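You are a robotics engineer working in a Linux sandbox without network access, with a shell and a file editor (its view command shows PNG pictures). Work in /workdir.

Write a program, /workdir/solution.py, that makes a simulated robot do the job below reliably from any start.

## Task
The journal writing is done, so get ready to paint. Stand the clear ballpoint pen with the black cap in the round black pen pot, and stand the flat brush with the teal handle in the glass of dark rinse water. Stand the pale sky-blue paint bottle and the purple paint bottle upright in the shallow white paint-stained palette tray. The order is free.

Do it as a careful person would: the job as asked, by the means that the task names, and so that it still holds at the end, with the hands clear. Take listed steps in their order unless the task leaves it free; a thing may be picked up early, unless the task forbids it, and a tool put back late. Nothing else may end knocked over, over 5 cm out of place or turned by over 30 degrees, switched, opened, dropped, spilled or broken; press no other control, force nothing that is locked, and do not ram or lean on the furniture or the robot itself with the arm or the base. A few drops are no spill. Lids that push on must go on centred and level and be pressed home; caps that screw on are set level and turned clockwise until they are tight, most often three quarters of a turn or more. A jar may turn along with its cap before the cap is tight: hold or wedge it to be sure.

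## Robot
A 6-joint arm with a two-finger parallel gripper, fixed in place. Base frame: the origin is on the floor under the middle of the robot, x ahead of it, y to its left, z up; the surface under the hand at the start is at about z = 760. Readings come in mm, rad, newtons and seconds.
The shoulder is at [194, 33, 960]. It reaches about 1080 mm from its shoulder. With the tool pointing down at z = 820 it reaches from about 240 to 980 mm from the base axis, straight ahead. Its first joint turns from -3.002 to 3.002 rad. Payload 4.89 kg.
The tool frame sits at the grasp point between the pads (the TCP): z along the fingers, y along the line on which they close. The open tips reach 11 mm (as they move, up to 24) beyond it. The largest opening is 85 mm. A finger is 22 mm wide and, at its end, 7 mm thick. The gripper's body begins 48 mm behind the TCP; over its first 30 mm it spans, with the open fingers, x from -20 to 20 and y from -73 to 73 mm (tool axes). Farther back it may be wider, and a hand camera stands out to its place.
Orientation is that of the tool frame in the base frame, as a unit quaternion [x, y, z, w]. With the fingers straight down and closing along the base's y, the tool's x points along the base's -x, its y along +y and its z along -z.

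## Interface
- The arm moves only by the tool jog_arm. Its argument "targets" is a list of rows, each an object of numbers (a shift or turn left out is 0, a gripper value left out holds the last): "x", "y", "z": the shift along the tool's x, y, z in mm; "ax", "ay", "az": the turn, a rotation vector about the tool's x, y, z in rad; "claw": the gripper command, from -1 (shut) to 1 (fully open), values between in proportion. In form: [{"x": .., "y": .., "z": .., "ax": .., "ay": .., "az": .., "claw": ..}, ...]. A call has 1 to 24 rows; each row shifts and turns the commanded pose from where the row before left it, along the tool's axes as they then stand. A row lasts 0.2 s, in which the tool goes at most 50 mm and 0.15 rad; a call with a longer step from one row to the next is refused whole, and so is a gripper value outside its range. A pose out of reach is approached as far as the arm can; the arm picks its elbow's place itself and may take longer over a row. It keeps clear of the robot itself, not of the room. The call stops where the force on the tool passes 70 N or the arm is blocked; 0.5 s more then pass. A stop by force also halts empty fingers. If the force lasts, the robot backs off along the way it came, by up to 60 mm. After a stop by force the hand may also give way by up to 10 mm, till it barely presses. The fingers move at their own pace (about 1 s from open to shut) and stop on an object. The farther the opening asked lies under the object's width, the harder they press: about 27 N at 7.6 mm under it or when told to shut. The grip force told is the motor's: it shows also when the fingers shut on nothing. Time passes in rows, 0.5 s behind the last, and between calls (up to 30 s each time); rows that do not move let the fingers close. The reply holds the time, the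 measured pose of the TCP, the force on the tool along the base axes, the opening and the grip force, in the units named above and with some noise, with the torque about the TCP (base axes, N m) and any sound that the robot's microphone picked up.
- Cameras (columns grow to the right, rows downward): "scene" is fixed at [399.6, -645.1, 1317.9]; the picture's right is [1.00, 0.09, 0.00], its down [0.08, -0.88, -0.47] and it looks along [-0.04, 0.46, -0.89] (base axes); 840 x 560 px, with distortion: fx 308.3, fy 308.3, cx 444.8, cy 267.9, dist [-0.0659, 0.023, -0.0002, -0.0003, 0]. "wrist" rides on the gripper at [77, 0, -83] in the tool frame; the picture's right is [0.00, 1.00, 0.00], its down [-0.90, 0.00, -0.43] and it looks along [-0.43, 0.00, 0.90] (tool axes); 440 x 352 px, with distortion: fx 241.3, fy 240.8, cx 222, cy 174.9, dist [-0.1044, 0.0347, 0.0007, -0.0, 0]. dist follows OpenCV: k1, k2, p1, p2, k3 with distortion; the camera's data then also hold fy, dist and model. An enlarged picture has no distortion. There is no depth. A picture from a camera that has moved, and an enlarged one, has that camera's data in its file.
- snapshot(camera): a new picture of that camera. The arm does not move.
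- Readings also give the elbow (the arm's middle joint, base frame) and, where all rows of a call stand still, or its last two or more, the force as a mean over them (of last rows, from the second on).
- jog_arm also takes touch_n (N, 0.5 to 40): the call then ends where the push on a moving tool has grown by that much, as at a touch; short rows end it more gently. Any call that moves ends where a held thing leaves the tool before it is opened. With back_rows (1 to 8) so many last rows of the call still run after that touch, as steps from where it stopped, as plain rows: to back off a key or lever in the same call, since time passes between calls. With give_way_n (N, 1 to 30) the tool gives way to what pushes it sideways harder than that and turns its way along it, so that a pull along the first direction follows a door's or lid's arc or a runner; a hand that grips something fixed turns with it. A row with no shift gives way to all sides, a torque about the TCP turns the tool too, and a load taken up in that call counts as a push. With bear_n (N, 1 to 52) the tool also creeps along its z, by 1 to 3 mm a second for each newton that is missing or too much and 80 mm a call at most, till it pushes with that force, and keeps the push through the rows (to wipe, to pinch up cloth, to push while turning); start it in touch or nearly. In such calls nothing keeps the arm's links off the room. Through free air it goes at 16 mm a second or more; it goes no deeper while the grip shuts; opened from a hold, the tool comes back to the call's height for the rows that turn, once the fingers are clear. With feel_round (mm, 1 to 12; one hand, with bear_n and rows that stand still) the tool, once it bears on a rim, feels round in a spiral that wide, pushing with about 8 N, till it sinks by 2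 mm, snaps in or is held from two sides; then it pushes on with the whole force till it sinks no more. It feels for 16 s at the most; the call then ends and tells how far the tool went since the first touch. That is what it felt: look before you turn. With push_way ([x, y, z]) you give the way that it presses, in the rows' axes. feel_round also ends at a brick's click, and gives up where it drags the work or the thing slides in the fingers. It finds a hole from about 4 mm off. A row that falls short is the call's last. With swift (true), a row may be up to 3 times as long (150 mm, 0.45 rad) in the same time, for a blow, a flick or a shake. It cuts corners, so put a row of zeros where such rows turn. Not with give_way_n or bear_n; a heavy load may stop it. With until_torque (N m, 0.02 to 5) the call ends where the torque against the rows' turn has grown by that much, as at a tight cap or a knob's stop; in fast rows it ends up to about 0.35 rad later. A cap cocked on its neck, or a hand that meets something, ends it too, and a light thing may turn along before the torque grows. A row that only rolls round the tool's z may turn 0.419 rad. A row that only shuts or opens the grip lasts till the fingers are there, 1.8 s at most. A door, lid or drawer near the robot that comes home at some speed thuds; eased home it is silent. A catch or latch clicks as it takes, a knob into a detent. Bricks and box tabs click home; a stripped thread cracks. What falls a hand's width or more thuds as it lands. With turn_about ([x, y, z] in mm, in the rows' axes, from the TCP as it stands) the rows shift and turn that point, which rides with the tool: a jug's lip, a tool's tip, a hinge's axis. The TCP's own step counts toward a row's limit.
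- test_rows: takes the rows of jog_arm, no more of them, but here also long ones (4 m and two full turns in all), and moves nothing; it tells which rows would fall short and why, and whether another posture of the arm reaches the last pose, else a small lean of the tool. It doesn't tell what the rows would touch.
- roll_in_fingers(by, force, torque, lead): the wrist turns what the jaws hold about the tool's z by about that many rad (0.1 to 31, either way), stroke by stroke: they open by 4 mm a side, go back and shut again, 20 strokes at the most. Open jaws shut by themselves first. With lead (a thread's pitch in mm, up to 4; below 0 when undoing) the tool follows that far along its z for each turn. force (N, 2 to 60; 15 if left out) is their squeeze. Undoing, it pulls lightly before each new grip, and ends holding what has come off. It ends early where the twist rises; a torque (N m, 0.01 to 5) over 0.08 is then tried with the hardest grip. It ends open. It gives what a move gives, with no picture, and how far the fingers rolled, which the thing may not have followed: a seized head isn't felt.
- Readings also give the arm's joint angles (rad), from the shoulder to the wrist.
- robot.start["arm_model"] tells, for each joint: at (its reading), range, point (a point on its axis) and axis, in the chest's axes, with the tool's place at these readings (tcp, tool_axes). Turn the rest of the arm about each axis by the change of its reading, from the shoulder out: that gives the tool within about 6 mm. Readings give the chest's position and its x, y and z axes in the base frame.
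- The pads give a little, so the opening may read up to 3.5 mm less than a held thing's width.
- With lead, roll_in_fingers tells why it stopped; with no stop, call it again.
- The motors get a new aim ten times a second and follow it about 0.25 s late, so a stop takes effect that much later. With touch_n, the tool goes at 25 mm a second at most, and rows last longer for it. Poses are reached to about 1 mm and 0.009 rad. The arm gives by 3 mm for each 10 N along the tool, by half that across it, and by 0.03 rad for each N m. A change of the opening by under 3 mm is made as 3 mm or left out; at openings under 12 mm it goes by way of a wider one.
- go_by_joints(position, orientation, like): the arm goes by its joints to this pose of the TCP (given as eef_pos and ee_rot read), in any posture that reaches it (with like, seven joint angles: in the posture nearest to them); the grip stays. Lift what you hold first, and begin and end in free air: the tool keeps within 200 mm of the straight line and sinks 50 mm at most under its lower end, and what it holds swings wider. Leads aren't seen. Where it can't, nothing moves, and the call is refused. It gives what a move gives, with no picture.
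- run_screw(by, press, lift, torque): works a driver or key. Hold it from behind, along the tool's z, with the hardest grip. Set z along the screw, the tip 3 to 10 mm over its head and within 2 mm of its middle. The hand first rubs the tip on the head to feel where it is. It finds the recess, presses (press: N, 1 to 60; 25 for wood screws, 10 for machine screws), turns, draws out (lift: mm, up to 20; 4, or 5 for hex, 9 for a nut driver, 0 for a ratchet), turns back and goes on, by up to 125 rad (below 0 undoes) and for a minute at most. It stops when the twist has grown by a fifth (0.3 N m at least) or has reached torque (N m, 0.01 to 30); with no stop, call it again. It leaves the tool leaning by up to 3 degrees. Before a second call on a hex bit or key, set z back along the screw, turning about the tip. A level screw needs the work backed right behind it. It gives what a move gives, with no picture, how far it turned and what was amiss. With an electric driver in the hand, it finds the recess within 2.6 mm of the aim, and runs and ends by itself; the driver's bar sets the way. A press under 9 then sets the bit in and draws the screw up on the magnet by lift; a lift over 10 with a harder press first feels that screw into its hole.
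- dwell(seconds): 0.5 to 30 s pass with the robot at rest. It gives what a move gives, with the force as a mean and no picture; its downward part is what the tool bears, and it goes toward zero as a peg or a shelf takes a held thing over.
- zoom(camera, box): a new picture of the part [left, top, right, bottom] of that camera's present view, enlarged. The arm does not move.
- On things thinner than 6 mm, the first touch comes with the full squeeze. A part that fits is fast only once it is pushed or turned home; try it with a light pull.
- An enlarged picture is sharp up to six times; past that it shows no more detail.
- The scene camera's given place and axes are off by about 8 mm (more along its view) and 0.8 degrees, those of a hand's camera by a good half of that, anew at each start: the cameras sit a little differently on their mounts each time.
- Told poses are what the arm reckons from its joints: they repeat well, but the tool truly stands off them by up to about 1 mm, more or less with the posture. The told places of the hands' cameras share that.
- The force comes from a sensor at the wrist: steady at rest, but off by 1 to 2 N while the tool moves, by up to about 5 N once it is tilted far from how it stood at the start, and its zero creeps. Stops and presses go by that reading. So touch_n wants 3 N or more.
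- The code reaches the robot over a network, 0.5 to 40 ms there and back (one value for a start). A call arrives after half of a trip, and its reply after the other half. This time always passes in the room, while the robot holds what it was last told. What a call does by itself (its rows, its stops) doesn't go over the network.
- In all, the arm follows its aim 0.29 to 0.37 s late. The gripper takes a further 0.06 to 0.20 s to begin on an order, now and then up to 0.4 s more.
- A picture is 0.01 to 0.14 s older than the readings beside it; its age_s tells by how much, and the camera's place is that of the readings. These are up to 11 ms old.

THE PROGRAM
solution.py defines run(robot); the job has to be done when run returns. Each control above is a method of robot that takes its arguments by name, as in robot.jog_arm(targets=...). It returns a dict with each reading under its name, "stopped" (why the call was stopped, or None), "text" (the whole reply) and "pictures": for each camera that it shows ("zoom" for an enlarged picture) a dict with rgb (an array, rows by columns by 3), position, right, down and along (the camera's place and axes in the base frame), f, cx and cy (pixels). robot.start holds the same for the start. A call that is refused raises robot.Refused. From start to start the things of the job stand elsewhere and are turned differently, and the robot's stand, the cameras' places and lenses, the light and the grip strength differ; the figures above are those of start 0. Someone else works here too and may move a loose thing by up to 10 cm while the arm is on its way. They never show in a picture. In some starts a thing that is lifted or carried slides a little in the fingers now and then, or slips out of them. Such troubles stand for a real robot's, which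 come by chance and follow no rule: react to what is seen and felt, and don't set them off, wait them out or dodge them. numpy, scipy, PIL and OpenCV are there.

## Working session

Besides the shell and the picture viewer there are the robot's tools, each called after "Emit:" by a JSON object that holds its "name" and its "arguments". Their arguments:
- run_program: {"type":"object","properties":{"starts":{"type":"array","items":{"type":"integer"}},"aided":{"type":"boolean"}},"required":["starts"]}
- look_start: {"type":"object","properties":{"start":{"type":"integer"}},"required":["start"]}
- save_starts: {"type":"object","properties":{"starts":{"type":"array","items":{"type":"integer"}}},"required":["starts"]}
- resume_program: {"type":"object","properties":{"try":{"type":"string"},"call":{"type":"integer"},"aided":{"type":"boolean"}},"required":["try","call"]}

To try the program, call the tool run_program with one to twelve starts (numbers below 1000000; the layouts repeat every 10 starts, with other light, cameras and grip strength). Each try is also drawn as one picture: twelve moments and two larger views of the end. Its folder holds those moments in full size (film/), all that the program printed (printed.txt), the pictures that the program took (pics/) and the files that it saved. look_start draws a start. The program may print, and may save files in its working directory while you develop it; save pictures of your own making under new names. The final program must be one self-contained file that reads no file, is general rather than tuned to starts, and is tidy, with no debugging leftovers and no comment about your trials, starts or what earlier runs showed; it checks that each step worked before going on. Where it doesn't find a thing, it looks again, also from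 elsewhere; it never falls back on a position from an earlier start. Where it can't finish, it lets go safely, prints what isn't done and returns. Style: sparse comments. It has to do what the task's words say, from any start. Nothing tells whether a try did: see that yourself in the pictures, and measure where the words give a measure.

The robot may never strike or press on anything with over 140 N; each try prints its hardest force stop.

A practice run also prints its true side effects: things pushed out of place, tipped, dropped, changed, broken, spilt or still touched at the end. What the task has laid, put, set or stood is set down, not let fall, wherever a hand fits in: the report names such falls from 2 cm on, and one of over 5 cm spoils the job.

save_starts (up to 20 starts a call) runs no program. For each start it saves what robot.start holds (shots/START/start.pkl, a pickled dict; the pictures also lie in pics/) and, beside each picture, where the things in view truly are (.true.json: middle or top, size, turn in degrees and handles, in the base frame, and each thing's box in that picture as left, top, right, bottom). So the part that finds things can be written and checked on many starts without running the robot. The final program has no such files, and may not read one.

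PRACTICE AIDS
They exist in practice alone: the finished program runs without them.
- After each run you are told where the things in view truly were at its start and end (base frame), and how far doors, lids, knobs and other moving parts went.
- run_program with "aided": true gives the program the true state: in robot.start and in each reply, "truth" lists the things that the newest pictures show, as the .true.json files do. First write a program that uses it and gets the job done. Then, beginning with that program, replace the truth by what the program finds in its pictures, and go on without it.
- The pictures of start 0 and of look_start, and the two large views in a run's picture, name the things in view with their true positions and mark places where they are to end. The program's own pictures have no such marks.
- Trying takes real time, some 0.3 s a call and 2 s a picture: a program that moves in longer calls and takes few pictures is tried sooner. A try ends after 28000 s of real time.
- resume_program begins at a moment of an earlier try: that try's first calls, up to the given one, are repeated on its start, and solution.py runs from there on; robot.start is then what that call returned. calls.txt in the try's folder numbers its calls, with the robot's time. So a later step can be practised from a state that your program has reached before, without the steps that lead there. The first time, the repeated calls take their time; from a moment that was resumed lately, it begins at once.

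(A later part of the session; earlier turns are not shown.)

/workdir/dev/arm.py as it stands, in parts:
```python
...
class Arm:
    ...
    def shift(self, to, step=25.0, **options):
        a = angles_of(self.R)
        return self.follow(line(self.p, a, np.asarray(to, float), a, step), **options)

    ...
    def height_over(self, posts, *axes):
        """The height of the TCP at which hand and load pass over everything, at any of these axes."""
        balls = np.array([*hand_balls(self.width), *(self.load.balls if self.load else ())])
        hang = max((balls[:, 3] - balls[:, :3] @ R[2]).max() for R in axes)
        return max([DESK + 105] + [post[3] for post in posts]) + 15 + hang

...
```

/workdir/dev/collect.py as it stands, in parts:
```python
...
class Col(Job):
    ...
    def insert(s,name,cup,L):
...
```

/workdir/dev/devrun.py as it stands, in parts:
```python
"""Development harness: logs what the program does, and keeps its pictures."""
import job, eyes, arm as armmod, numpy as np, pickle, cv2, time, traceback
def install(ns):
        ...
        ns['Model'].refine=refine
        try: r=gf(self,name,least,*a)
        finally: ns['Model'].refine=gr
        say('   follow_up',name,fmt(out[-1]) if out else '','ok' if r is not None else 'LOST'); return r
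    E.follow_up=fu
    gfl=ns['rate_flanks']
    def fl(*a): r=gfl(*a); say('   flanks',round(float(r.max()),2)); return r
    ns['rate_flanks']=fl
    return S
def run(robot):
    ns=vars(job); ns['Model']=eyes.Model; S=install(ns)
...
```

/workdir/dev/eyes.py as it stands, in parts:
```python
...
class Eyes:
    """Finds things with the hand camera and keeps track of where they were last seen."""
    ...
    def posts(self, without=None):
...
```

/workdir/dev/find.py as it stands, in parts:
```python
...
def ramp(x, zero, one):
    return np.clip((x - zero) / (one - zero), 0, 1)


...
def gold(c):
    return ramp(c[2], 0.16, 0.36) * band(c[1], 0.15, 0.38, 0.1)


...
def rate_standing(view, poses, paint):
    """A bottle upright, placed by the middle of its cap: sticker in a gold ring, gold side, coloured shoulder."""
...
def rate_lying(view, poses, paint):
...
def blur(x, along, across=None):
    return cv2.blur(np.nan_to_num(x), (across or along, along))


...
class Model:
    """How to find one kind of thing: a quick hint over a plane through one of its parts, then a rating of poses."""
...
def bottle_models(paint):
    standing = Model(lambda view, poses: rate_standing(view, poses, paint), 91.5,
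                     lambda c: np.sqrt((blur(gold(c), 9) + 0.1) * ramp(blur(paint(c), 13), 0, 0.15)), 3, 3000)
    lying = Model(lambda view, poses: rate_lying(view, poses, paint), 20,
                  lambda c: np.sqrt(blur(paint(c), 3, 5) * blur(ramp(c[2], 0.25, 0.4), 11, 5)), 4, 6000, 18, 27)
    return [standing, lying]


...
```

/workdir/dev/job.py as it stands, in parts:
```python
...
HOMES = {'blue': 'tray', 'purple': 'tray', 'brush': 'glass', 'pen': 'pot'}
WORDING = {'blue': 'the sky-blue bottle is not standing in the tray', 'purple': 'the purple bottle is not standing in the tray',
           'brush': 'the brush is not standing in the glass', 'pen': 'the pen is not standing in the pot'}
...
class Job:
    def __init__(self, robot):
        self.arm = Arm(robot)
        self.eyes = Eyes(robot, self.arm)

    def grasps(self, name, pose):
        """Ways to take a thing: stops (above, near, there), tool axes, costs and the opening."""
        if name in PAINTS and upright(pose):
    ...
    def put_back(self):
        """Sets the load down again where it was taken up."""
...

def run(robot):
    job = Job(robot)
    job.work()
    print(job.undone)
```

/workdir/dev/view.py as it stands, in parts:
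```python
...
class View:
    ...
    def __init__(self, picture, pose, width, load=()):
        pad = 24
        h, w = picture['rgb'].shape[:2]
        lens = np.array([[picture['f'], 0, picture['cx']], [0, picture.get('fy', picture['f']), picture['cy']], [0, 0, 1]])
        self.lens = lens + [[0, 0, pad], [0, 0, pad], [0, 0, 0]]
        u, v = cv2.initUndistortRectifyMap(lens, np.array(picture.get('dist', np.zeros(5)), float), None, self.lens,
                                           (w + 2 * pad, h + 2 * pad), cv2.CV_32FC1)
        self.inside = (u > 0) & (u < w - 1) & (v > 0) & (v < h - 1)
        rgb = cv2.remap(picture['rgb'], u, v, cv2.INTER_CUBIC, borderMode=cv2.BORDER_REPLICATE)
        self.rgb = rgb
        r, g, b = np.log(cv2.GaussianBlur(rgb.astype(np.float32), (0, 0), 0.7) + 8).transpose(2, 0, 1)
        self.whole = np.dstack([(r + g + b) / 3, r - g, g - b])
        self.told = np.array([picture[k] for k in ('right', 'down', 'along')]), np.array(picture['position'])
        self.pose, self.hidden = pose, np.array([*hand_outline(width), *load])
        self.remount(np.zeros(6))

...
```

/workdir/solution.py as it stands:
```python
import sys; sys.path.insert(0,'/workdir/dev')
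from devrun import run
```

```bash
cd /workdir; cat dev/find.py
```

```text
from view import *

TURN = 2 * np.pi


def ramp(x, zero, one):
    return np.clip((x - zero) / (one - zero), 0, 1)


def band(x, low, high, soft):
    return ramp(x, low - soft, low) * ramp(x, high + soft, high)


def share(values, least=0.5):
    """Per candidate, the mean over the points in sight; it fades where too few of them are."""
    values = values.reshape(len(values), -1)
    seen = np.isfinite(values)
    return np.where(seen, values, 0).sum(1) / np.maximum(seen.sum(1), least * values.shape[1])


def gold(c):
    return ramp(c[2], 0.16, 0.36) * band(c[1], 0.15, 0.38, 0.1)


def sky_blue(c):
    return band(c[1], -0.24, -0.06, 0.08) * band(c[2], -0.25, -0.06, 0.06) * ramp(c[0], 3.7, 4.2)


def purple(c):
    return ramp(-c[2], 0.14, 0.3) * band(c[1] / np.maximum(-c[2], 0.1), 0.45, 1.15, 0.3)


def pink(c):
    return ramp(c[1], 0.3, 0.55) * ramp(c[1] / np.maximum(-c[2], 0.1), 1.1, 1.5) * ramp(-c[2], 0.1, 0.2)


def teal(c):
    return ramp(c[1], 0.04, -0.12) * band(c[2], -0.04, 0.2, 0.07)


def orange(c):
    return ramp(c[1], 0.26, 0.38) * ramp(c[2], 0.15, 0.35)


def grey(c):
    return band(c[1], 0.0, 0.14, 0.1) * band(c[2], -0.16, 0.02, 0.12)


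def unlike(a, b):
    return np.sqrt((a[0] - b[0]) ** 2 + 9 * (a[1] - b[1]) ** 2 + 9 * (a[2] - b[2]) ** 2)


def ridge(middle, left, right):
    """How far a colour stands out the same way from both its neighbours."""
    a, b = middle - left, middle - right
    return np.sqrt(np.maximum(a[0] * b[0] + 9 * (a[1] * b[1] + a[2] * b[2]), 0))


def axis_of(poses):
    yaw, pitch = poses[..., 3], poses[..., 4]
    return np.stack([np.cos(yaw) * np.cos(pitch), np.sin(yaw) * np.cos(pitch), np.sin(pitch)], -1)


class Probe:
    """Samples a view around candidate poses (x, y, z, yaw, pitch): along the axis, across it and toward the camera."""

    def __init__(self, view, poses, flat=False):
        self.view, self.origin = view, poses[:, None, :3]
        axis = axis_of(poses)
        self.sight = unit(view.position - poses[:, :3])
        across = unit(np.cross(UP if flat else self.sight + 1e-4, axis))
        self.frame = np.stack([axis, across, np.cross(axis, across)], 1)

    def __call__(self, along, across=0.0, out=0.0):
        local = np.stack(np.broadcast_arrays(along, across, out), -1)
        points = self.origin + local.reshape(-1, 3) @ self.frame
        return self.view.sample(points).reshape(3, -1, *local.shape[:-1])

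    def around(self, along, radius, angles):
        return self(along, radius * np.sin(angles), radius * np.cos(angles))


def circle(n):
    return (np.arange(n) + 0.5) * TURN / n


def column(*values):
    return np.array(values, float)[:, None]


FRONT = np.radians([-50, -25, 0, 25, 50])


def rate_standing(view, poses, paint):
    """A bottle upright, placed by the middle of its cap: sticker in a gold ring, gold side, coloured shoulder."""
    at = Probe(view, poses)
    top, side = ramp(at.sight[:, 2], 0.25, 0.7), ramp(at.sight[:, 2], 1.0, 0.85)
    sticker = at.around(10.5, column(3, 7.5), circle(8))
    ring = at.around(10.5, 11.8, circle(16))
    rim = share(ramp(ring[2] - share(sticker[2], 0.1)[:, None], 0.08, 0.35) * ramp(ring[2], 0.0, 0.15))
    cap = share(gold(at.around(column(-7, 0, 7), 13.5, FRONT)))
    shoulder = share(paint(at.around(column(-13.5, -17, -21), column(14.5, 16.5, 17.5), FRONT)))
    colour = (top * share(paint(sticker)) + side * shoulder) / (top + side)
    return np.sqrt(colour * (top * rim ** 2 + side * cap) / (top + side))


def rate_lying(view, poses, paint):
    at = Probe(view, poses)
    cap = share(gold(at.around(column(38, 45, 52), 13.5, FRONT)))
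    shoulder = share(paint(at.around(column(31, 27, 23), column(14.5, 16.5, 17.5), FRONT)))
    foot = share(paint(at.around(column(-38.5, -42), 17.5, FRONT)))
    along, sides = column(-35, -20, -5, 10, 22), np.array([-1, 1])
    outside = at(along, 22 * sides)
    outline = share(ramp(unlike(at(along, 14 * sides), outside), 0.1, 0.5) * (1 - paint(outside)))
    return (cap * shoulder * (0.2 + 0.8 * foot) * outline) ** 0.4


def rate_brush(view, poses):
    at = Probe(view, poses)
    along = np.linspace(-94, 35, 12)
    middle = at(along[:, None], np.array([-1.2, 1.2]))
    redder = np.fmin(at(along, -9)[1], at(along, 9)[1])[..., None] - middle[1]
    handle = share(teal(middle) * ramp(redder, 0.0, 0.3))
    collar = share(teal(at(np.array([28, 32, 36]))))
    metal = at(np.array([43, 48, 56, 66]))
    ferrule = share((1 - teal(metal)) * ramp(metal[2], 0.25, 0.12))
    bristles = share(orange(at(column(84, 90, 96), np.array([-2, 2]))))
    end = 1 - share(teal(at(np.array([-104, -110, -118]))))
    return np.sqrt(handle * ferrule * end) * (0.65 + 0.15 * collar + 0.2 * bristles)


def rate_pen(view, poses):
    at = Probe(view, poses)
    along = np.linspace(-50, 52, 10)
    barrel = (at(along, -2) + at(along, 2)) / 2
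    left, right = at(along, -11), at(along, 11)
    level = share(barrel[0], 0.1)[:, None]
    near = at(along, -7), at(along, 7)
    line = np.minimum(ridge(barrel, *near), ridge(barrel, left, right))
    even = ramp(np.abs(barrel[0] - level), 0.6, 0.2) * ramp(unlike(left, right), 1.0, 0.4) * band(level, 3.6, 4.4, 0.3)
    clear = share(ramp(line, 0.08, 0.35) * grey(barrel) * even, 0.7)
    along = np.array([-86, -78, -70, -64, -59])
    cap = at(along[:, None], np.array([-3.5, -1.2, 1.2, 3.5]))
    dark = cap[0].min(-1)
    beside = (at(along, -10)[0] + at(along, 10)[0]) / 2
    broad = ramp(level - np.sort(cap[0], -1)[..., 2], -0.1, 0.3)
    black = share(ramp(level - dark, 0.1, 0.55) * ramp(beside - dark, -0.15, 0.25) * grey(cap.mean(-1)) * (0.4 + 0.6 * broad))
    joint = share(ramp(at(np.array([-53.5, 54]))[0] - at(np.array([-58.5, 60]))[0], 0.0, 0.45))
    along = np.array([-112, -103, 82, 92])
    ends = 1 - share(ramp(ridge(at(along), at(along, -7.5), at(along, 7.5)), 0.15, 0.4), 1)
    return np.sqrt(clear * black * ends) * (0.75 + 0.25 * joint)


def rate_leaning_pen(view, poses):
    at = Probe(view, poses)
    along = np.linspace(-88, -66, 5)
    dark = at(along[:, None], np.array([-2.5, 0, 2.5]))[0].min(-1)
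    cap = share(ramp(np.minimum(at(along, -10)[0], at(along, 10)[0]) - dark, 0.0, 0.4))
    along = np.linspace(-42, 48, 10)
    barrel = (at(along, -2) + at(along, 2)) / 2
    return np.sqrt(cap) * share(ramp(ridge(barrel, at(along, -7), at(along, 7)), 0.05, 0.25) * grey(barrel))


def rate_leaning_brush(view, poses):
    at = Probe(view, poses)
    along = np.linspace(-92, 25, 12)
    middle = at(along)
    return share(teal(middle) * ramp(np.fmax(at(along, -9)[1], at(along, 9)[1]) - middle[1], 0.0, 0.2))


def rim_line(view, poses, radius, gap):
    """Colours on a level circle and just beside it, as the camera sees it: inner, on, outer."""
    turn = circle(24)
    out = np.stack([np.cos(turn), np.sin(turn), 0 * turn], -1)
    points = poses[:, None, :3] + radius * out
    aside = unit(np.cross(np.cross(UP, out), view.position - points))
    return [view.sample(points + k * gap * aside) for k in (-1, 0, 1)]


def dull(c):
    return ramp(c[2], 0.16, 0.06) * band(c[0], 3.1, 4.15, 0.35) * band(c[1], 0, 0.2, 0.08)


def stained(c):
    return ramp(np.abs(c[1] - 0.07), 0.06, 0.18) * ramp(c[2], 0.08, 0.0)


def rate_pot(view, poses):
    at = Probe(view, poses)
    inner, rim, outer = rim_line(view, poses, 39, 4.5)
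    line = ramp(unlike(rim, outer), 0.08, 0.5) * (0.4 + 0.6 * ramp(ridge(rim, inner, outer), 0.05, 0.3))
    line = share(line * ramp(rim[0], 4.6, 4.2) * band(rim[1], 0, 0.25, 0.1), 0.7)
    floor = at.around(-90, column(10, 22, 31), circle(8))
    even = ramp(np.abs(floor[0] - share(floor[0], 0.1)[:, None, None]), 0.6, 0.25)
    return line * np.sqrt(share(dull(floor) * even))


def rate_glass(view, poses):
    at = Probe(view, poses)
    water = at.around(-30, column(10, 22, 30), circle(12))[0]
    shore = at.around(-30, 36, circle(12))[0]
    black = share(np.maximum(ramp(water, 3.3, 2.8), 0.6 * ramp(water, 4.7, 5.0)), 0.7)
    edge = share(ramp(shore - water[:, -1], 0.15, 0.8), 0.7)
    inner, rim, outer = rim_line(view, poses, 37.5, 3.5)
    line = share(ramp(unlike(rim, outer), 0.05, 0.5), 0.7)
    return black * np.sqrt(edge * line)


def rate_flanks(view, poses, radius, depths):
    """A dark upright vessel seen from close beside it: both its edges stand out."""
    at = Probe(view, poses)
    edge = radius / np.sqrt(max(1 - (radius / np.linalg.norm((view.position - poses[:, :3].mean(0))[:2])) ** 2, 0.3))
    sides = []
    for s in (-1, 1):
        inner, outer = (at(-column(*depths), s * (edge + np.array(offsets))).mean(-1) for offsets in ((-3, -5, -7, -9), (4, 6, 8)))
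        sides.append(share(ramp(unlike(inner, outer), 0.1, 0.4) * ramp(inner[0], 4.4, 4.1)))
    return np.sqrt(sides[0] * sides[1])


def rate_tray(view, poses):
    at = Probe(view, poses, flat=True)
    ends, sides = np.linspace(-50, 50, 6), np.linspace(-100, 100, 9)
    edges = []
    for s in (-1, 1):
        for inner, outer in ((at(s * 113, ends), at(s * 121, ends)), (at(sides, s * 63), at(sides, s * 71))):
            edges.append(share(ramp(unlike(inner, outer), 0.12, 0.6) * grey(inner), 0.3))
    edges = np.sort(edges, 0)
    floor = at(np.linspace(-95, 95, 9)[:, None], np.array([-48, 48]), -13)
    pale = share(grey(floor) * ramp(floor[0], 3.6, 4.1) * ramp(floor[2], 0.02, -0.03), 0.3)
    stains = share(stained(at(np.linspace(-70, 70, 12)[:, None], np.linspace(-28, 28, 5), -13)), 0.3)
    return (0.1 * edges[0] + 0.3 * edges[1:].sum(0)) * np.sqrt(pale * ramp(stains, -0.04, 0.15))


def blur(x, along, across=None):
    return cv2.blur(np.nan_to_num(x), (across or along, along))


def flanks(c, cells):
    return np.roll(c, cells, -1), np.roll(c, -cells, -1)


class Model:
    """How to find one kind of thing: a quick hint over a plane through one of its parts, then a rating of poses."""

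    def __init__(self, rate, height, hint, step, seeds, turns=0, part=0.0):
        self.rate, self.height, self.hint, self.step = rate, DESK + height, hint, step
        self.seeds, self.turns, self.part = seeds, turns, part

    def guesses(self, view, middle, reach):
        span = np.arange(-reach, reach + 1, self.step, dtype=np.float32)
        poses, hints = [], []
        for yaw in circle(self.turns or 1) / 2:
            plane = np.r_[middle[:2], self.height] + span[:, None, None] * heading(yaw) + span[:, None] * heading(yaw + TURN / 4)
            hint = np.nan_to_num(self.hint(view.sample(plane if self.turns else plane + self.part * UP))).ravel()
            hint[(span[:, None] ** 2 + span ** 2).ravel() > reach ** 2] = 0
            keep = np.flatnonzero(hint > 0.15)
            for angles in [(yaw, 0), (yaw + np.pi, 0)] if self.turns else [(0, TURN / 4)]:
                poses.append(np.c_[plane.reshape(-1, 3)[keep], np.tile(angles, (len(keep), 1))])
                hints.append(hint[keep])
        poses = np.concatenate(poses)[np.argsort(-np.concatenate(hints))[:self.seeds]]
        poses[:, :2] -= self.part * axis_of(poses)[:, :2]
        return poses

    def search(self, view, middle, reach, most=1):
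        """The best distinct (score, pose) within reach of a place."""
        poses = self.guesses(view, middle, reach)
        scores = self.rate(view, poses) if len(poses) else []
        found = []
        while len(found) < most + 2 and len(poses) and scores.max() > 0.1:
            start = poses[scores.argmax()]
            found.append(self.refine(view, start))
            apart = np.linalg.norm(poses[:, :2] - start[:2], axis=1) > 25
            poses, scores = poses[apart], scores[apart]
        return sorted(found, key=lambda f: -f[0])[:most]

    def refine(self, view, pose):
        spread = np.array([2.5 * self.step, self.step, 3 / self.turns] if self.turns else [self.step, self.step, 0])
        for draw in np.random.default_rng(0).normal(size=(7, 150, 3)):
            u = heading(pose[3])
            steps = np.r_[draw, -draw] * spread
            poses = pose + steps @ [[u[0], u[1], 0, 0, 0], [-u[1], u[0], 0, 0, 0], [0, 0, 0, 1, 0]]
            scores = self.rate(view, poses)
            elite = np.argsort(-scores)[:30]
            pose = poses[elite].mean(0)
            spread = 0.3 * spread + 0.8 * steps[elite].std(0)
        return float(scores[elite].mean()), pose


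def bottle_models(paint):
    standing = Model(lambda view, poses: rate_standing(view, poses, paint), 91.5,
                     lambda c: np.sqrt((blur(gold(c), 9) + 0.1) * ramp(blur(paint(c), 13), 0, 0.15)), 3, 3000)
    lying = Model(lambda view, poses: rate_lying(view, poses, paint), 20,
                  lambda c: np.sqrt(blur(paint(c), 3, 5) * blur(ramp(c[2], 0.25, 0.4), 11, 5)), 4, 6000, 18, 27)
    return [standing, lying]


PAINTS = {'blue': sky_blue, 'purple': purple, 'pink': pink}
MODELS = {
    'tray': Model(rate_tray, 17, lambda c: blur(grey(c) * ramp(c[0], 3.6, 4.1) + stained(c), 33, 19)
                  * ramp(blur(stained(c), 21, 9), 0, 0.15), 7, 8000, 30),
    'glass': Model(rate_glass, 80, lambda c: blur(ramp(c[0], 3.3, 2.8), 13), 4, 5000, part=-30),
    'pot': Model(rate_pot, 97, lambda c: blur(dull(c), 15) - 0.3, 3, 15000, part=-90),
    'brush': Model(rate_brush, 6, lambda c: blur(teal(c) * ramp(np.fmin(*flanks(c[1], 3)) - c[1], 0, 0.3), 41, 1), 3, 2000, 45, -30),
    'pen': Model(rate_pen, 8, lambda c: blur(grey(c) * ramp(ridge(c, *flanks(c, 3)), 0.08, 0.35), 37, 1), 3, 12000, 60),
    **{name: bottle_models(paint)[0] for name, paint in PAINTS.items()},
    **{'lying ' + name: bottle_models(paint)[1] for name, paint in PAINTS.items()},
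}
```

```bash
cd /workdir; cat runs/014_start200/log.txt | cut -c1-170 | head -260; ls runs/014_start200
```

```text
      t=3.2 p=[101.4, -452.5, 1101.5] a=[-83.0, -14.0] w=85.3 F=[0.0, -0.8, -0.1]  
      #0 real 4s [0. 0. 0.]
      t=6.6 p=[375.6, -325.8, 1100.9] a=[-53.0, -14.0] w=85.3 F=[-0.2, 0.0, 0.2]  
      #1 real 8s [0. 0. 0.]
      t=10.1 p=[511.7, -41.8, 1101.3] a=[-8.0, -14.0] w=85.3 F=[-0.2, -0.3, -0.1]  
      #2 real 11s [ 1.1  0.6 -0.1]
      t=13.6 p=[430.2, 262.3, 1101.0] a=[37.0, -14.0] w=85.3 F=[0.0, 0.1, -0.1]  
      #3 real 14s [ 0.3 -0.7 -0.3]
      t=16.9 p=[183.2, 436.2, 1101.1] a=[67.0, -14.0] w=85.3 F=[0.0, 0.1, 0.1]  
      #4 real 17s [ 0.3 -0.7 -0.3]
      t=20.1 p=[304.5, 680.2, 1120.4] a=[68.0, 2.0] w=85.3 F=[0.1, 0.0, 0.0]  
      #5 real 20s [ 0.3 -0.7 -0.3]
      t=23.6 p=[595.0, 486.5, 1120.4] a=[38.0, 2.0] w=85.3 F=[-0.2, 0.1, -0.1]  
      #6 real 23s [ 0.3 -0.7 -0.3]
      t=27.1 p=[760.7, 179.5, 1119.2] a=[7.0, 2.0] w=85.3 F=[-0.5, 0.4, 0.0]  
      #7 real 27s [-0.   4.3 -4.2]
      t=30.8 p=[760.6, -180.7, 1119.4] a=[-8.0, 2.0] w=85.3 F=[-0.1, 0.7, 0.2]  
      #8 real 30s [ 0.6  4.4 -7.3]
      t=34.5 p=[594.8, -487.6, 1119.2] a=[-38.0, 2.0] w=85.3 F=[-0.2, 0.1, -0.1]  
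      #9 real 33s [ 0.3  4.7 -7.2]
      t=37.9 p=[304.6, -680.0, 1119.2] a=[-68.0, 2.0] w=85.3 F=[0.3, -0.3, 0.0]  
      #10 real 36s [ 1.1  4.  -4.5]
      t=42.9 p=[738.7, -167.5, 960.1] a=[-68.0, 2.0] w=85.3 F=[0.1, 0.1, 0.1]  
      #11 real 41s [ 1.   3.4 -0.6]
      t=47.2 p=[789.4, -147.2, 940.7] a=[22.0, -14.0] w=85.3 F=[0.4, 0.4, 0.3]  
      #12 real 44s [ 0.7  3.6 -1. ]
      t=51.4 p=[738.9, -168.3, 959.9] a=[112.0, 2.0] w=85.3 F=[0.0, 0.4, -0.5]  
      #13 real 48s [ 0.5  3.2 -1. ]
      t=60.8 p=[688.4, -188.6, 940.5] a=[-157.0, -14.0] w=85.3 F=[0.3, 0.3, 0.0]  
      #14 real 55s [ 0.4  3.5 -1.1]
      t=66.7 p=[140.8, -414.0, 966.3] a=[112.0, -14.0] w=85.3 F=[0.6, 1.0, 0.0]  
      #15 real 60s [ 0.4  3.5 -1.2]
   examine (pot [162.3, -465.9, 857.0, 0.0, 90.0]) -> (1.00 [161.5, -468.2, 857.0, 0.0, 90.0] _)
   locate (pot) -> ([161.5, -468.2, 857.0, 0.0, 90.0] _)
      t=70.7 p=[369.8, -332.5, 965.6] a=[172.0, -14.0] w=85.3 F=[0.6, 0.9, -0.3]  
      #16 real 64s [ 0.5  3.5 -1.1]
   examine (glass [424.0, -341.3, 840.0, 0.0, 90.0]) -> (1.00 [424.3, -340.6, 840.0, 0.0, 90.0] _)
   locate (glass) -> ([424.3, -340.6, 840.0, 0.0, 90.0] _)
>> is_home (blue)
      t=75.9 p=[572.3, -98.9, 965.6] a=[-128.0, -14.0] w=85.3 F=[0.5, 0.4, 0.0]  
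      #17 real 70s [ 0.5  3.6 -0.9]
   examine (tray [605.2, -57.1, 777.0, 248.3, 0.0]) -> (0.99 [606.0, -57.3, 777.0, 68.1, 0.0] _)
   locate (tray) -> ([606.0, -57.3, 777.0, 68.1, 0.0] _)
      t=81.1 p=[811.8, -431.1, 964.6] a=[172.0, -14.0] w=85.3 F=[0.5, 0.4, -0.6]  
      #18 real 75s [ 0.5  3.6 -0.9]
   examine (blue [866.5, -438.9, 851.5, 0.0, 90.0]) -> (1.00 [866.3, -437.9, 851.5, 0.0, 90.0] _)
   locate (blue) -> ([866.3, -437.9, 851.5, 0.0, 90.0] _)
   is_home (blue) -> False
>> pick (blue)
      t=83.6 p=[811.5, -429.9, 964.8] a=[172.0, -14.0] w=85.3 F=[0.4, 0.6, -0.3]  
      #19 real 78s [ 0.4  3.5 -0.9]
   examine (blue [866.3, -437.9, 851.5, 0.0, 90.0]) -> (1.00 [866.2, -438.2, 851.5, 0.0, 90.0] _)
   locate (blue) -> ([866.2, -438.2, 851.5, 0.0, 90.0] _)
      t=89.0 p=[859.5, -422.1, 916.2] a=[-68.0, 10.0] w=85.3 F=[0.4, 0.8, 0.2]  
      #20 real 82s [ 0.5  3.5 -1. ]
   follow_up blue (0.96 [867.2, -439.1, 851.5, 0.0, 90.0]) ok
      t=91.7 p=[860.8, -422.9, 916.0] a=[-68.0, 10.0] w=52.5 F=[0.2, 0.2, -0.4]  
      t=93.9 p=[862.4, -428.3, 883.5] a=[-68.0, 10.0] w=52.5 F=[0.1, 0.6, -0.1]  
      #21 real 86s [ 0.5  3.5 -1. ]
   follow_up blue (0.99 [866.7, -439.0, 851.5, 0.0, 90.0]) ok
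      t=98.3 p=[866.9, -438.0, 822.4] a=[-68.0, 10.0] w=52.5 F=[0.7, 1.0, -0.3]  
      t=99.7 p=[866.9, -438.0, 822.5] a=[-68.0, 10.0] w=34.0 F=[0.6, 0.8, 0.3]  
      t=101.2 p=[867.0, -438.1, 882.4] a=[-68.0, 10.0] w=34.0 F=[0.5, 0.8, -1.2]  
   pick (blue) -> None
>> stand_bottle (blue)
      t=105.8 p=[697.1, -20.3, 965.1] a=[-38.0, -13.0] w=34.0 F=[0.2, -0.4, -0.7]  
      #22 real 99s [ 0.5  3.5 -1. ]
   examine (tray [606.0, -57.3, 777.0, 68.1, 0.0]) -> (0.99 [606.2, -57.4, 777.0, 68.3, 0.0] _)
   locate (tray) -> ([606.2, -57.4, 777.0, 68.3, 0.0] _)
      t=109.0 p=[619.7, -20.7, 937.9] a=[-65.0, 10.0] w=34.0 F=[0.4, 0.1, -1.2]  
      t=113.3 p=[620.4, -21.4, 849.9] a=[-65.0, 10.0] w=34.0 F=[0.2, 0.6, -0.8]  
      #23 real 109s 
   follow_up tray (0.92 [605.4, -57.6, 777.0, 68.1, 0.0]) ok
      t=117.6 p=[621.2, -21.6, 823.1] a=[-65.0, 10.0] w=34.0 F=[0.2, 0.4, 0.4] stopped in row 14: TOUCH 
      t=119.0 p=[621.2, -21.6, 823.1] a=[-65.0, 10.0] w=55.2 F=[0.3, 0.3, -0.4]  
      t=120.5 p=[615.9, -11.7, 887.2] a=[-65.0, 10.0] w=55.2 F=[0.5, 0.4, -0.8]  
   stand_bottle (blue) -> None
>> is_home (blue)
      t=122.9 p=[585.0, -108.9, 965.3] a=[-112.0, -14.0] w=85.3 F=[0.4, -0.1, -1.1]  
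      #24 real 118s 
   examine (tray [606.2, -57.4, 777.0, 68.3, 0.0]) -> (0.99 [605.9, -57.4, 777.0, 68.1, 0.0] _)
   locate (tray) -> ([605.9, -57.4, 777.0, 68.1, 0.0] _)
      t=125.1 p=[600.1, -72.7, 965.5] a=[-112.0, -14.0] w=85.3 F=[0.4, -0.3, -0.2]  
      #25 real 120s 
   examine (blue [621.6, -20.9, 851.5, 0.0, 90.0]) -> (1.00 [620.5, -21.0, 851.5, 0.0, 90.0] _)
   locate (blue) -> ([620.5, -21.0, 851.5, 0.0, 90.0] _)
   is_home (blue) -> True
>> is_home (purple)
      t=127.3 p=[585.1, -108.1, 965.6] a=[-112.0, -14.0] w=85.3 F=[0.8, -0.5, -0.1]  
      #26 real 122s 
   examine (tray [605.9, -57.4, 777.0, 68.1, 0.0]) -> (0.99 [605.8, -57.6, 777.0, 68.1, 0.0] _)
   locate (tray) -> ([605.8, -57.6, 777.0, 68.1, 0.0] _)
      t=131.3 p=[813.1, -467.5, 963.5] a=[173.0, -14.0] w=85.3 F=[0.3, -0.1, -0.2]  
      #27 real 126s 
   examine (purple [867.9, -473.7, 851.5, 0.0, 90.0]) -> (1.00 [867.1, -473.7, 851.5, 0.0, 90.0] _)
   locate (purple) -> ([867.1, -473.7, 851.5, 0.0, 90.0] _)
   is_home (purple) -> False
>> pick (purple)
      t=133.6 p=[813.1, -467.3, 963.6] a=[172.0, -14.0] w=85.3 F=[0.6, 0.6, -0.4]  
      #28 real 128s 
   examine (purple [867.1, -473.7, 851.5, 0.0, 90.0]) -> (1.00 [867.1, -473.7, 851.5, 0.0, 90.0] _)
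   locate (purple) -> ([867.1, -473.7, 851.5, 0.0, 90.0] _)
      t=138.5 p=[864.4, -441.9, 910.4] a=[-88.0, 20.0] w=85.3 F=[0.5, 1.0, 0.2]  
      #29 real 132s 
   follow_up purple (1.00 [868.6, -473.7, 851.5, 0.0, 90.0]) ok
      t=141.2 p=[866.7, -441.8, 910.2] a=[-88.0, 20.0] w=52.1 F=[0.5, 0.6, 0.3]  
      t=143.3 p=[867.4, -453.7, 879.1] a=[-88.0, 20.0] w=52.1 F=[0.7, 1.0, 0.0]  
      #30 real 136s 
   follow_up purple (1.00 [869.3, -473.7, 851.5, 0.0, 90.0]) ok
      t=147.7 p=[868.0, -474.2, 820.8] a=[-88.0, 20.0] w=52.1 F=[0.4, 1.0, -0.1]  
      t=149.2 p=[868.0, -474.7, 820.8] a=[-88.0, 20.0] w=34.9 F=[0.5, 0.8, -0.2]  
      t=150.8 p=[867.8, -474.5, 880.1] a=[-88.0, 20.0] w=34.9 F=[-0.1, 0.6, -0.3]  
   pick (purple) -> None
>> stand_bottle (purple)
      t=155.1 p=[692.9, -63.4, 977.6] a=[-83.0, -3.0] w=34.9 F=[0.5, 0.6, -1.0]  
      #31 real 148s 
   examine (tray [605.8, -57.6, 777.0, 68.1, 0.0]) -> (1.00 [605.8, -57.0, 777.0, 247.6, 0.0] _)
   locate (tray) -> ([605.8, -57.0, 777.0, 247.6, 0.0] _)
      t=160.2 p=[590.5, -93.1, 938.1] a=[25.0, 20.0] w=34.9 F=[0.5, -0.4, -1.0]  
      t=164.5 p=[589.6, -93.3, 851.7] a=[25.0, 20.0] w=34.9 F=[0.2, 0.2, -1.4]  
      #32 real 162s 
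   follow_up tray (0.97 [606.3, -55.0, 777.0, 248.3, 0.0]) ok
      t=169.0 p=[590.3, -92.8, 821.8] a=[25.0, 20.0] w=34.9 F=[0.9, -0.2, 0.3] stopped in row 14: TOUCH 
      t=170.3 p=[590.3, -92.8, 821.8] a=[25.0, 20.0] w=55.2 F=[1.0, 0.0, 0.4]  
      t=171.9 p=[569.7, -102.3, 882.5] a=[25.0, 20.0] w=55.2 F=[0.5, 0.1, -0.4]  
   stand_bottle (purple) -> None
>> is_home (purple)
      t=174.6 p=[613.1, -2.8, 965.9] a=[83.0, -14.0] w=85.3 F=[0.3, 0.3, 0.1]  
      #33 real 172s 
   examine (tray [605.8, -57.0, 777.0, 247.6, 0.0]) -> (0.99 [606.2, -57.2, 777.0, 248.0, 0.0] _)
   locate (tray) -> ([606.2, -57.2, 777.0, 248.0, 0.0] _)
      t=176.9 p=[596.3, -39.9, 965.8] a=[83.0, -14.0] w=85.3 F=[0.7, 1.4, 0.3]  
      #34 real 174s 
   examine (purple [588.4, -94.3, 851.5, 0.0, 90.0]) -> (1.00 [589.4, -91.7, 851.5, 0.0, 90.0] _)
   locate (purple) -> ([589.4, -91.7, 851.5, 0.0, 90.0] _)
   is_home (purple) -> True
>> is_home (brush)
      t=180.3 p=[466.9, -307.3, 966.1] a=[38.0, -14.0] w=85.3 F=[0.7, 0.8, 0.5]  
      #35 real 176s 
   examine (glass [424.3, -340.6, 840.0, 0.0, 90.0]) -> (1.00 [424.4, -340.9, 840.0, 0.0, 90.0] _)
   locate (glass) -> ([424.4, -340.9, 840.0, 0.0, 90.0] _)
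   is_home (brush) -> False
>> pick (brush)
      t=187.3 p=[64.6, -594.2, 967.2] a=[-7.0, -14.0] w=85.3 F=[-0.2, -0.2, -0.1]  
      #36 real 186s 
   examine (brush [11.5, -588.4, 766.0, 49.3, 0.0]) -> (0.99 [15.6, -586.0, 766.0, 48.7, 0.0] _)
   locate (brush) -> ([15.6, -586.0, 766.0, 48.7, 0.0] _)
      t=192.6 p=[1.4, -599.3, 881.6] a=[-131.0, -0.0] w=85.3 F=[0.7, 0.4, 0.0]  
      #37 real 190s 
   follow_up brush (0.98 [16.3, -585.3, 766.0, 48.0, 0.0]) ok
      t=195.3 p=[1.6, -598.6, 881.5] a=[-132.0, -0.0] w=30.0 F=[0.1, 0.1, -0.3]  
      t=198.6 p=[1.4, -598.9, 819.6] a=[-132.0, -0.0] w=30.0 F=[0.3, 0.3, 0.1]  
      #38 real 196s 
   follow_up brush (0.91 [16.5, -586.7, 766.0, 48.2, 0.0]) ok
      t=201.4 p=[1.3, -599.0, 801.0] a=[-132.0, -0.0] w=30.0 F=[0.5, 0.6, 0.0]  
      t=205.0 p=[1.1, -599.0, 783.6] a=[-132.0, -0.0] w=30.0 F=[0.5, 0.5, 0.7] stopped in row 15: TOUCH 
      t=207.4 p=[1.2, -599.0, 784.3] a=[-132.0, -0.0] w=9.7 F=[0.2, 0.6, 0.0]  
      t=209.0 p=[1.2, -598.4, 844.1] a=[-132.0, -0.0] w=9.7 F=[0.3, 0.5, -0.5]  
   pick (brush) -> None
>> stand_stick (brush)
      t=213.4 p=[340.0, -343.2, 964.6] a=[-128.0, -14.0] w=9.7 F=[0.3, -0.1, -0.3]  
      #39 real 211s 
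   examine (glass [424.4, -340.9, 840.0, 0.0, 90.0]) -> (1.00 [424.0, -341.0, 840.0, 0.0, 90.0] _)
   locate (glass) -> ([424.0, -341.0, 840.0, 0.0, 90.0] _)
      t=217.9 p=[383.1, -359.5, 977.2] a=[-155.0, 59.0] w=9.7 F=[0.1, -0.3, 0.1]  
      t=220.1 p=[382.7, -359.4, 944.9] a=[-155.0, 59.0] w=9.7 F=[-0.2, -0.7, -0.3]  
      t=222.8 p=[402.7, -350.3, 899.3] a=[-155.0, 59.0] w=9.7 F=[-0.4, -0.9, 0.1]  
      #40 real 224s 
   flanks 1.0
      t=227.8 p=[402.4, -350.4, 877.3] a=[-155.0, 59.0] w=9.7 F=[-0.4, -1.0, 0.0] stopped in row 17: TOUCH 
      t=230.0 p=[402.2, -350.5, 879.2] a=[-155.0, 59.0] w=31.9 F=[0.3, -0.9, 0.1]  
      t=231.6 p=[452.5, -326.8, 912.7] a=[-155.0, 59.0] w=31.9 F=[-0.6, -1.4, 0.9]  
   stand_stick (brush) -> None
>> is_home (brush)
      t=235.8 p=[380.8, -307.9, 984.9] a=[142.0, -14.0] w=85.3 F=[0.6, 1.0, 0.3]  
      #41 real 239s 
   examine (glass [424.0, -341.0, 840.0, 0.0, 90.0]) -> (0.88 [423.6, -341.0, 840.0, 0.0, 90.0] _)
   locate (glass) -> ([423.6, -341.0, 840.0, 0.0, 90.0] _)
      t=240.2 p=[413.9, -353.4, 985.1] a=[-128.0, 2.0] w=85.3 F=[0.1, 0.6, -0.1]  
      #42 real 243s 
   is_home (brush) -> True
>> is_home (pen)
      t=243.6 p=[127.3, -511.0, 974.2] a=[-128.0, -14.0] w=85.3 F=[1.2, 0.2, -0.4]  
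      #43 real 246s 
   examine (pot [161.5, -468.2, 857.0, 0.0, 90.0]) -> (1.00 [160.8, -466.9, 857.0, 0.0, 90.0] _)
   locate (pot) -> ([160.8, -466.9, 857.0, 0.0, 90.0] _)
   is_home (pen) -> False
>> pick (pen)
      t=252.2 p=[317.4, -694.5, 973.9] a=[-142.0, -14.0] w=85.3 F=[0.5, 0.3, -0.4]  
      #44 real 258s 
   examine (pen [362.6, -661.7, 768.0, 3.8, 0.0]) -> (1.00 [362.0, -661.5, 768.0, 3.9, 0.0] _)
   locate (pen) -> ([362.0, -661.5, 768.0, 3.9, 0.0] _)
      t=255.9 p=[301.8, -665.6, 882.1] a=[-176.0, -0.0] w=85.3 F=[0.7, 0.9, 0.0]  
      #45 real 261s 
   follow_up pen (1.00 [362.2, -661.1, 768.0, 4.2, 0.0]) ok
      t=258.6 p=[301.8, -665.6, 882.2] a=[-176.0, -0.0] w=30.4 F=[0.4, 1.3, 0.3]  
      t=261.9 p=[301.9, -665.2, 819.4] a=[-176.0, -0.0] w=30.4 F=[0.6, 0.7, 0.0]  
      #46 real 266s 
   follow_up pen (1.00 [360.2, -659.9, 768.0, 6.0, 0.0]) ok
      t=264.7 p=[301.8, -665.3, 801.3] a=[-176.0, -0.0] w=30.4 F=[0.4, 0.5, 0.2]  
      t=267.8 p=[302.2, -664.9, 786.8] a=[-176.0, -0.0] w=30.4 F=[0.3, 0.4, 0.4] stopped in row 13: TOUCH 
      t=270.3 p=[302.0, -664.9, 787.9] a=[-176.0, -0.0] w=12.8 F=[0.5, 0.7, 0.4]  
      t=271.8 p=[302.0, -664.9, 847.2] a=[-176.0, -0.0] w=12.8 F=[0.3, 0.3, 0.1]  
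   pick (pen) -> None
>> stand_stick (pen)
      t=275.0 p=[134.2, -548.5, 981.7] a=[-157.0, -14.0] w=12.8 F=[0.8, 0.5, -0.2]  
      #47 real 283s 
   examine (pot [160.8, -466.9, 857.0, 0.0, 90.0]) -> (0.80 [161.6, -468.5, 857.0, 0.0, 90.0] _)
   locate (pot) -> ([161.6, -468.5, 857.0, 0.0, 90.0] _)
      t=280.6 p=[110.0, -455.6, 1004.7] a=[165.0, 59.0] w=12.8 F=[0.3, -1.9, 0.0]  
      t=282.7 p=[110.1, -455.7, 972.4] a=[165.0, 59.0] w=12.8 F=[-0.2, -1.7, -0.4]  
      t=286.4 p=[137.1, -462.7, 906.2] a=[165.0, 59.0] w=12.8 F=[-0.2, -1.7, 0.3]  
      #48 real 297s 
   flanks 0.99
      t=291.2 p=[137.3, -463.1, 885.7] a=[165.0, 58.0] w=12.8 F=[0.1, -1.2, 1.2] stopped in row 16: TOUCH 
      t=293.5 p=[136.8, -462.9, 887.7] a=[165.0, 58.0] w=31.5 F=[-0.3, -2.1, -0.1]  
      t=295.1 p=[190.7, -477.4, 921.3] a=[165.0, 58.0] w=31.5 F=[-0.5, -1.6, -0.1]  
   stand_stick (pen) -> None
>> is_home (pen)
      t=298.9 p=[140.6, -418.0, 974.7] a=[112.0, -14.0] w=84.8 F=[0.3, 1.0, 0.8]  
      #49 real 309s 
   examine (pot [161.6, -468.5, 857.0, 0.0, 90.0]) -> (0.90 [161.3, -466.8, 857.0, 0.0, 90.0] _)
   locate (pot) -> ([161.3, -466.8, 857.0, 0.0, 90.0] _)
      t=303.3 p=[142.2, -474.1, 984.9] a=[-158.0, 2.0] w=84.8 F=[-0.1, 1.1, 0.4]  
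      #50 real 312s 
   is_home (pen) -> True
>> is_home (blue)
      t=307.7 p=[573.1, -100.9, 972.2] a=[-128.0, -14.0] w=84.8 F=[0.7, 0.3, -0.1]  
      #51 real 315s 
   examine (tray [606.2, -57.2, 777.0, 248.0, 0.0]) -> (0.99 [606.0, -57.5, 777.0, 68.0, 0.0] _)
   locate (tray) -> ([606.0, -57.5, 777.0, 68.0, 0.0] _)
      t=310.0 p=[589.4, -64.6, 972.2] a=[-128.0, -14.0] w=84.8 F=[0.6, -0.1, -0.1]  
      #52 real 317s 
   examine (blue [621.7, -20.8, 851.5, 0.0, 90.0]) -> (1.00 [621.4, -22.1, 851.5, 0.0, 90.0] _)
   locate (blue) -> ([621.4, -22.1, 851.5, 0.0, 90.0] _)
   is_home (blue) -> True
>> is_home (purple)
      t=312.2 p=[573.2, -100.6, 972.1] a=[-128.0, -14.0] w=84.8 F=[0.6, 0.5, -0.6]  
      #53 real 319s 
   examine (tray [606.0, -57.5, 777.0, 68.0, 0.0]) -> (0.99 [605.8, -57.2, 777.0, 68.1, 0.0] _)
   locate (tray) -> ([605.8, -57.2, 777.0, 68.1, 0.0] _)
      t=314.6 p=[555.4, -137.3, 971.9] a=[-128.0, -14.0] w=84.8 F=[0.8, 0.1, 0.3]  
      #54 real 321s 
   examine (purple [587.9, -93.9, 851.5, 0.0, 90.0]) -> (1.00 [588.4, -94.4, 851.5, 0.0, 90.0] _)
   locate (purple) -> ([588.4, -94.4, 851.5, 0.0, 90.0] _)
   is_home (purple) -> True
>> is_home (brush)
      t=318.0 p=[390.5, -384.3, 972.9] a=[-128.0, -14.0] w=84.8 F=[1.0, 0.5, 0.1]  
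      #55 real 324s 
   examine (glass [423.6, -341.0, 840.0, 0.0, 90.0]) -> (0.87 [423.5, -340.6, 840.0, 0.0, 90.0] _)
   locate (glass) -> ([423.5, -340.6, 840.0, 0.0, 90.0] _)
      t=322.4 p=[436.1, -350.0, 983.4] a=[-38.0, 2.0] w=84.8 F=[-0.1, 0.7, 0.1]  
      #56 real 328s 
   is_home (brush) -> True
>> is_home (pen)
      t=325.5 p=[204.6, -499.8, 976.0] a=[-38.0, -14.0] w=84.8 F=[0.4, 0.3, 0.2]  
      #57 real 330s 
   examine (pot [161.3, -466.8, 857.0, 0.0, 90.0]) -> (0.94 [160.4, -466.9, 857.0, 0.0, 90.0] _)
   locate (pot) -> ([160.4, -466.9, 857.0, 0.0, 90.0] _)
      t=329.9 p=[172.7, -450.6, 985.1] a=[52.0, 2.0] w=84.8 F=[0.2, 0.5, -0.1]  
calls.txt
film
film.png
log.txt
pics
printed.txt
solution.py
views.pkl
```

View /workdir/runs/014_start200/film.png

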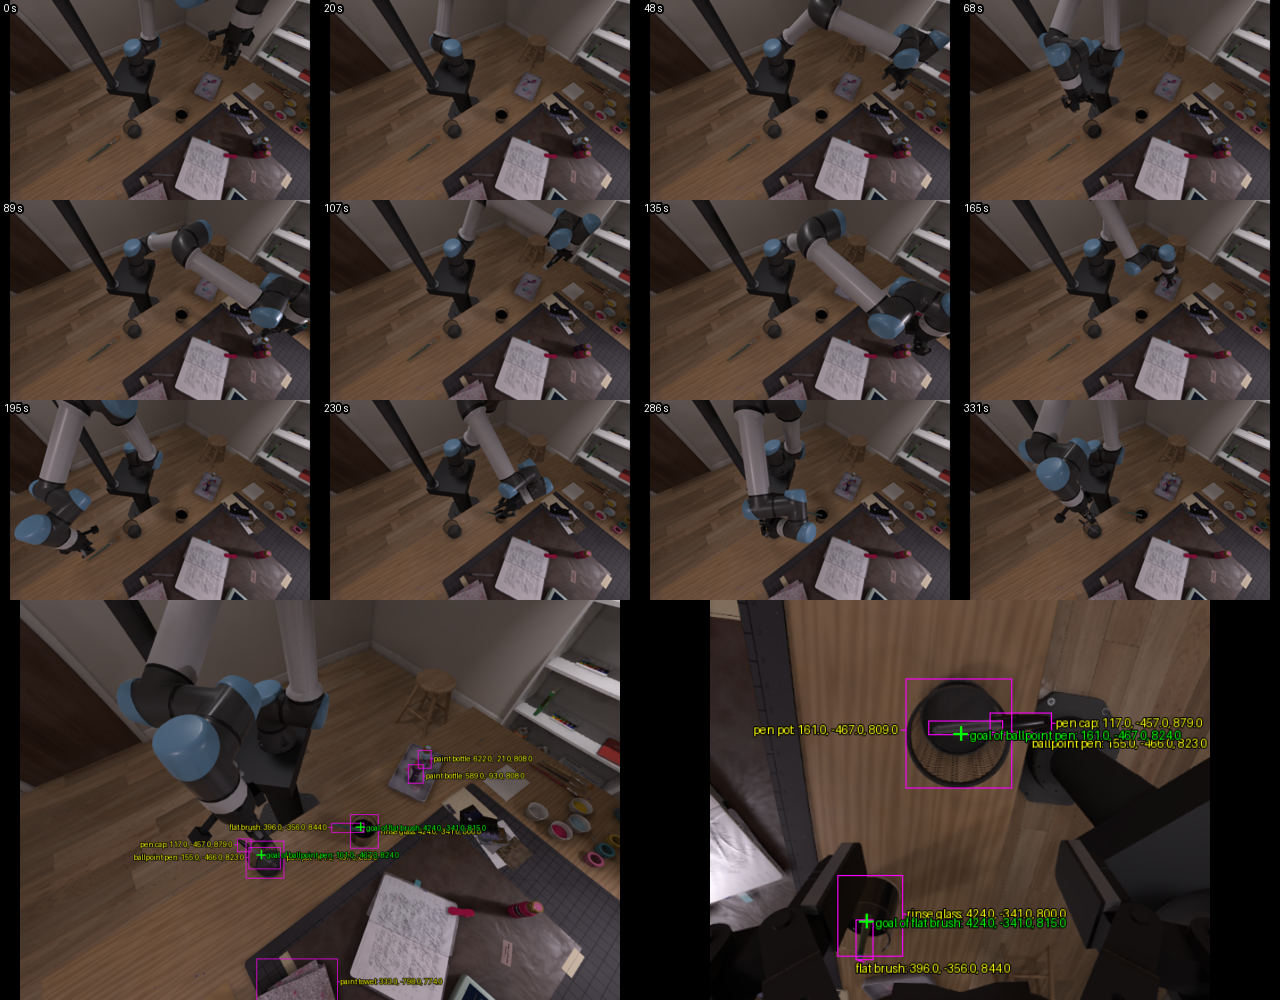

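```bash
cd /workdir/dev; python - <<'E'
import re
s=open('job.py').read()
s=s.replace("""        self.eyes = Eyes(robot, self.arm)

    def grasps""","""        self.eyes = Eyes(robot, self.arm)
        self.undone = list(HOMES)

    def grasps""")
s=s[:s.index("def run(robot):")].rstrip()+'''

    def finish(self):
        arm = self.arm
        if arm.load:
            self.put_back()
        arm.shift(np.r_[arm.p[:2], max(arm.p[2], arm.height_over(self.eyes.posts(), arm.R) + 30)])


def run(robot):
    job = Job(robot)
    for stage in (job.work, job.finish):
        try:
            stage()
        except Trouble as trouble:
            print(trouble)
    for name in job.undone:
        print(f'Not done: {WORDING[name]}.')
    if not job.undone:
        print('Done: the pen, the brush and both bottles are in their places.')
'''
open('job.py','w').write(s)
s=open('find.py').read()
s=s.replace("""def bottle_models(paint):
    standing = Model(lambda view, poses: rate_standing(view, poses, paint), 91.5,
                     lambda c: np.sqrt((blur(gold(c), 9) + 0.1) * ramp(blur(paint(c), 13), 0, 0.15)), 3, 3000)
    lying = Model(lambda view, poses: rate_lying(view, poses, paint), 20,
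                  lambda c: np.sqrt(blur(paint(c), 3, 5) * blur(ramp(c[2], 0.25, 0.4), 11, 5)), 4, 6000, 18, 27)
    return [standing, lying]
""","""def standing_bottle(paint):
    return Model(lambda view, poses: rate_standing(view, poses, paint), 91.5,
                 lambda c: np.sqrt((blur(gold(c), 9) + 0.1) * ramp(blur(paint(c), 13), 0, 0.15)), 3, 3000)


def lying_bottle(paint):
    return Model(lambda view, poses: rate_lying(view, poses, paint), 20,
                 lambda c: np.sqrt(blur(paint(c), 3, 5) * blur(ramp(c[2], 0.25, 0.4), 11, 5)), 4, 6000, 18, 27)
""").replace("bottle_models(paint)[0]","standing_bottle(paint)").replace("bottle_models(paint)[1]","lying_bottle(paint)")
open('find.py','w').write(s)
E
cat > build.py <<'E'
"""build.py [dev] : writes /workdir/solution.py from the modules."""
import re,sys
head='''"""Stands the pen in the pen pot, the brush in the rinse glass, and the sky-blue and purple bottles in the tray.

Lengths are in mm and angles in rad. A thing's pose is (x, y, z, yaw, pitch) in the base frame.
"""
import itertools
from collections import namedtuple

import cv2
import numpy as np
from scipy.optimize import least_squares
from scipy.spatial.transform import Rotation as Rot
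'''
parts=[]
for m in ('kin','arm','view','calib','find','eyes','job'):
    s=open(f'/workdir/dev/{m}.py').read()
    s='\n'.join(l for l in s.split('\n') if not re.match(r'(import|from) ',l))
    if len(sys.argv)<2: s=s.replace("        self.rgb = rgb\n","")
    parts.append(s.strip('\n'))
text=head+'\n'+'\n\n\n'.join(parts)+'\n'
if len(sys.argv)>1:
    text+='''

_run=run
def run(robot):
    import sys; sys.path.insert(0,'/workdir/dev')
    import harness
    harness.go(globals(),_run,robot,%r)
'''%(sys.argv[2:],)
open('/workdir/solution.py','w').write(text)
print(len(text.split('\n')),'lines')
E
python - <<'E'
s=open('/workdir/dev/devrun.py').read()
s=s.replace("import job, eyes, arm as armmod, numpy as np,","import numpy as np,")
s=s[:s.index("def run(robot):")]+'''def go(ns,run,robot,opts):
    S=install(ns)
    if opts:
        import importlib; importlib.import_module(opts[0]).patch(ns,S,robot,*opts[1:])
    try: run(robot)
    finally: pickle.dump(S['data'],open('views.pkl','wb'))
'''
s=s.replace("    return S\n","    S['say']=say\n    return S\n")
open('/workdir/dev/harness.py','w').write(s)
E
python build.py; cd ..; python -c "import solution"; python -m pyflakes solution.py 2>/dev/null; df -h /workdir | tail -1
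```

```text
1076 lines
/dev/vda        252G  2.0G   80G   3% /
```

Emit:
{"name": "run_program", "arguments": {"starts": [201]}}

```text
start 201: the program ran to its end; ended at 347 s after 264 calls; force stops 0; side effects: none; picture: runs/015_start201/film.png
truly, at the start (base frame, mm): ballpoint pen middle [327.0, -696.0, 768.0], turned -175.0 degrees; pen pot middle [45.0, -702.0, 809.0], turned -79.0 degrees; flat brush middle [148.0, -469.0, 765.0], turned -25.0 degrees; rinse glass middle [385.0, -358.0, 800.0], turned -10.0 degrees; paint bottle middle [832.0, -474.0, 807.0], turned 37.0 degrees; palette tray top [574.0, -59.0, 764.0], turned 139.0 degrees; paint bottle middle [833.0, -508.0, 807.0], turned -73.0 degrees; palette tray middle [574.0, -59.0, 769.0], turned 139.0 degrees; pebble picture offcut middle [683.0, -237.0, 764.0], its own corners [[678.0, -216.0, 764.0], [665.0, -225.0, 764.0], [687.0, -258.0, 763.0], [700.0, -249.0, 764.0]], 100% lying open; cream paper sheet middle [746.0, -233.0, 763.0], its own corners [[741.0, -137.0, 763.0], [651.0, -216.0, 763.0], [750.0, -329.0, 763.0], [840.0, -249.0, 763.0]], 100% lying open
truly, at the end (base frame, mm): ballpoint pen middle [40.0, -705.0, 822.0], turned -165.0 degrees; pen pot middle [45.0, -702.0, 809.0], turned -79.0 degrees; flat brush middle [354.0, -363.0, 844.0], turned 9.0 degrees; rinse glass middle [385.0, -358.0, 800.0], turned -10.0 degrees; paint bottle middle [601.0, -83.0, 808.0], turned 60.0 degrees; palette tray top [574.0, -59.0, 764.0], turned 139.0 degrees; paint bottle middle [542.0, -29.0, 808.0], turned -65.0 degrees; pen cap middle [8.0, -730.0, 878.0], turned -165.0 degrees; kraft art board middle [90.0, -875.0, 761.0], turned -42.0 degrees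; paint towel middle [298.0, -834.0, 774.0], its own corners [[329.0, -726.0, 766.0], [318.0, -728.0, 772.0], [307.0, -720.0, 776.0], [332.0, -731.0, 783.0]], 27% lying open; wooden stamp middle [-10.0, -1008.0, 773.0], turned -138.0 degrees; wooden stamp middle [43.0, -1061.0, 773.0], turned -131.0 degrees
truly, parts that move: blue paint flip lid turns from 0 (shut) to 150 (open) degrees: -0 at the start, -0 to 0.2 on the way, -0 at the end; pink paint flip lid turns from 0 (shut) to 150 (open) degrees: -0 at the start, -0 to -0 on the way, -0 at the end; pink clip jaw turns from 0 (shut) to 34 (open) degrees: 11.9 at the start, 11.9 to 11.9 on the way, 11.9 at the end; purple paint flip lid turns from 0 (shut) to 150 (open) degrees: -0 at the start, -0 to 0.1 on the way, -0 at the end; journal front pages turns from 0 (shut) to 183 (open) degrees: 180.8 at the start, 180.8 to 180.8 on the way, 180.8 at the end; written journal page turns from 0 (shut) to 181 (open) degrees: -0 at the start, -0 to -0 on the way, -0 at the end; stamp case lid turns from 0 (shut) to 175 (open) degrees: -0 at the start, -0 to -0 on the way, -0 at the end
Done: the pen, the brush and both bottles are in their places.
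```

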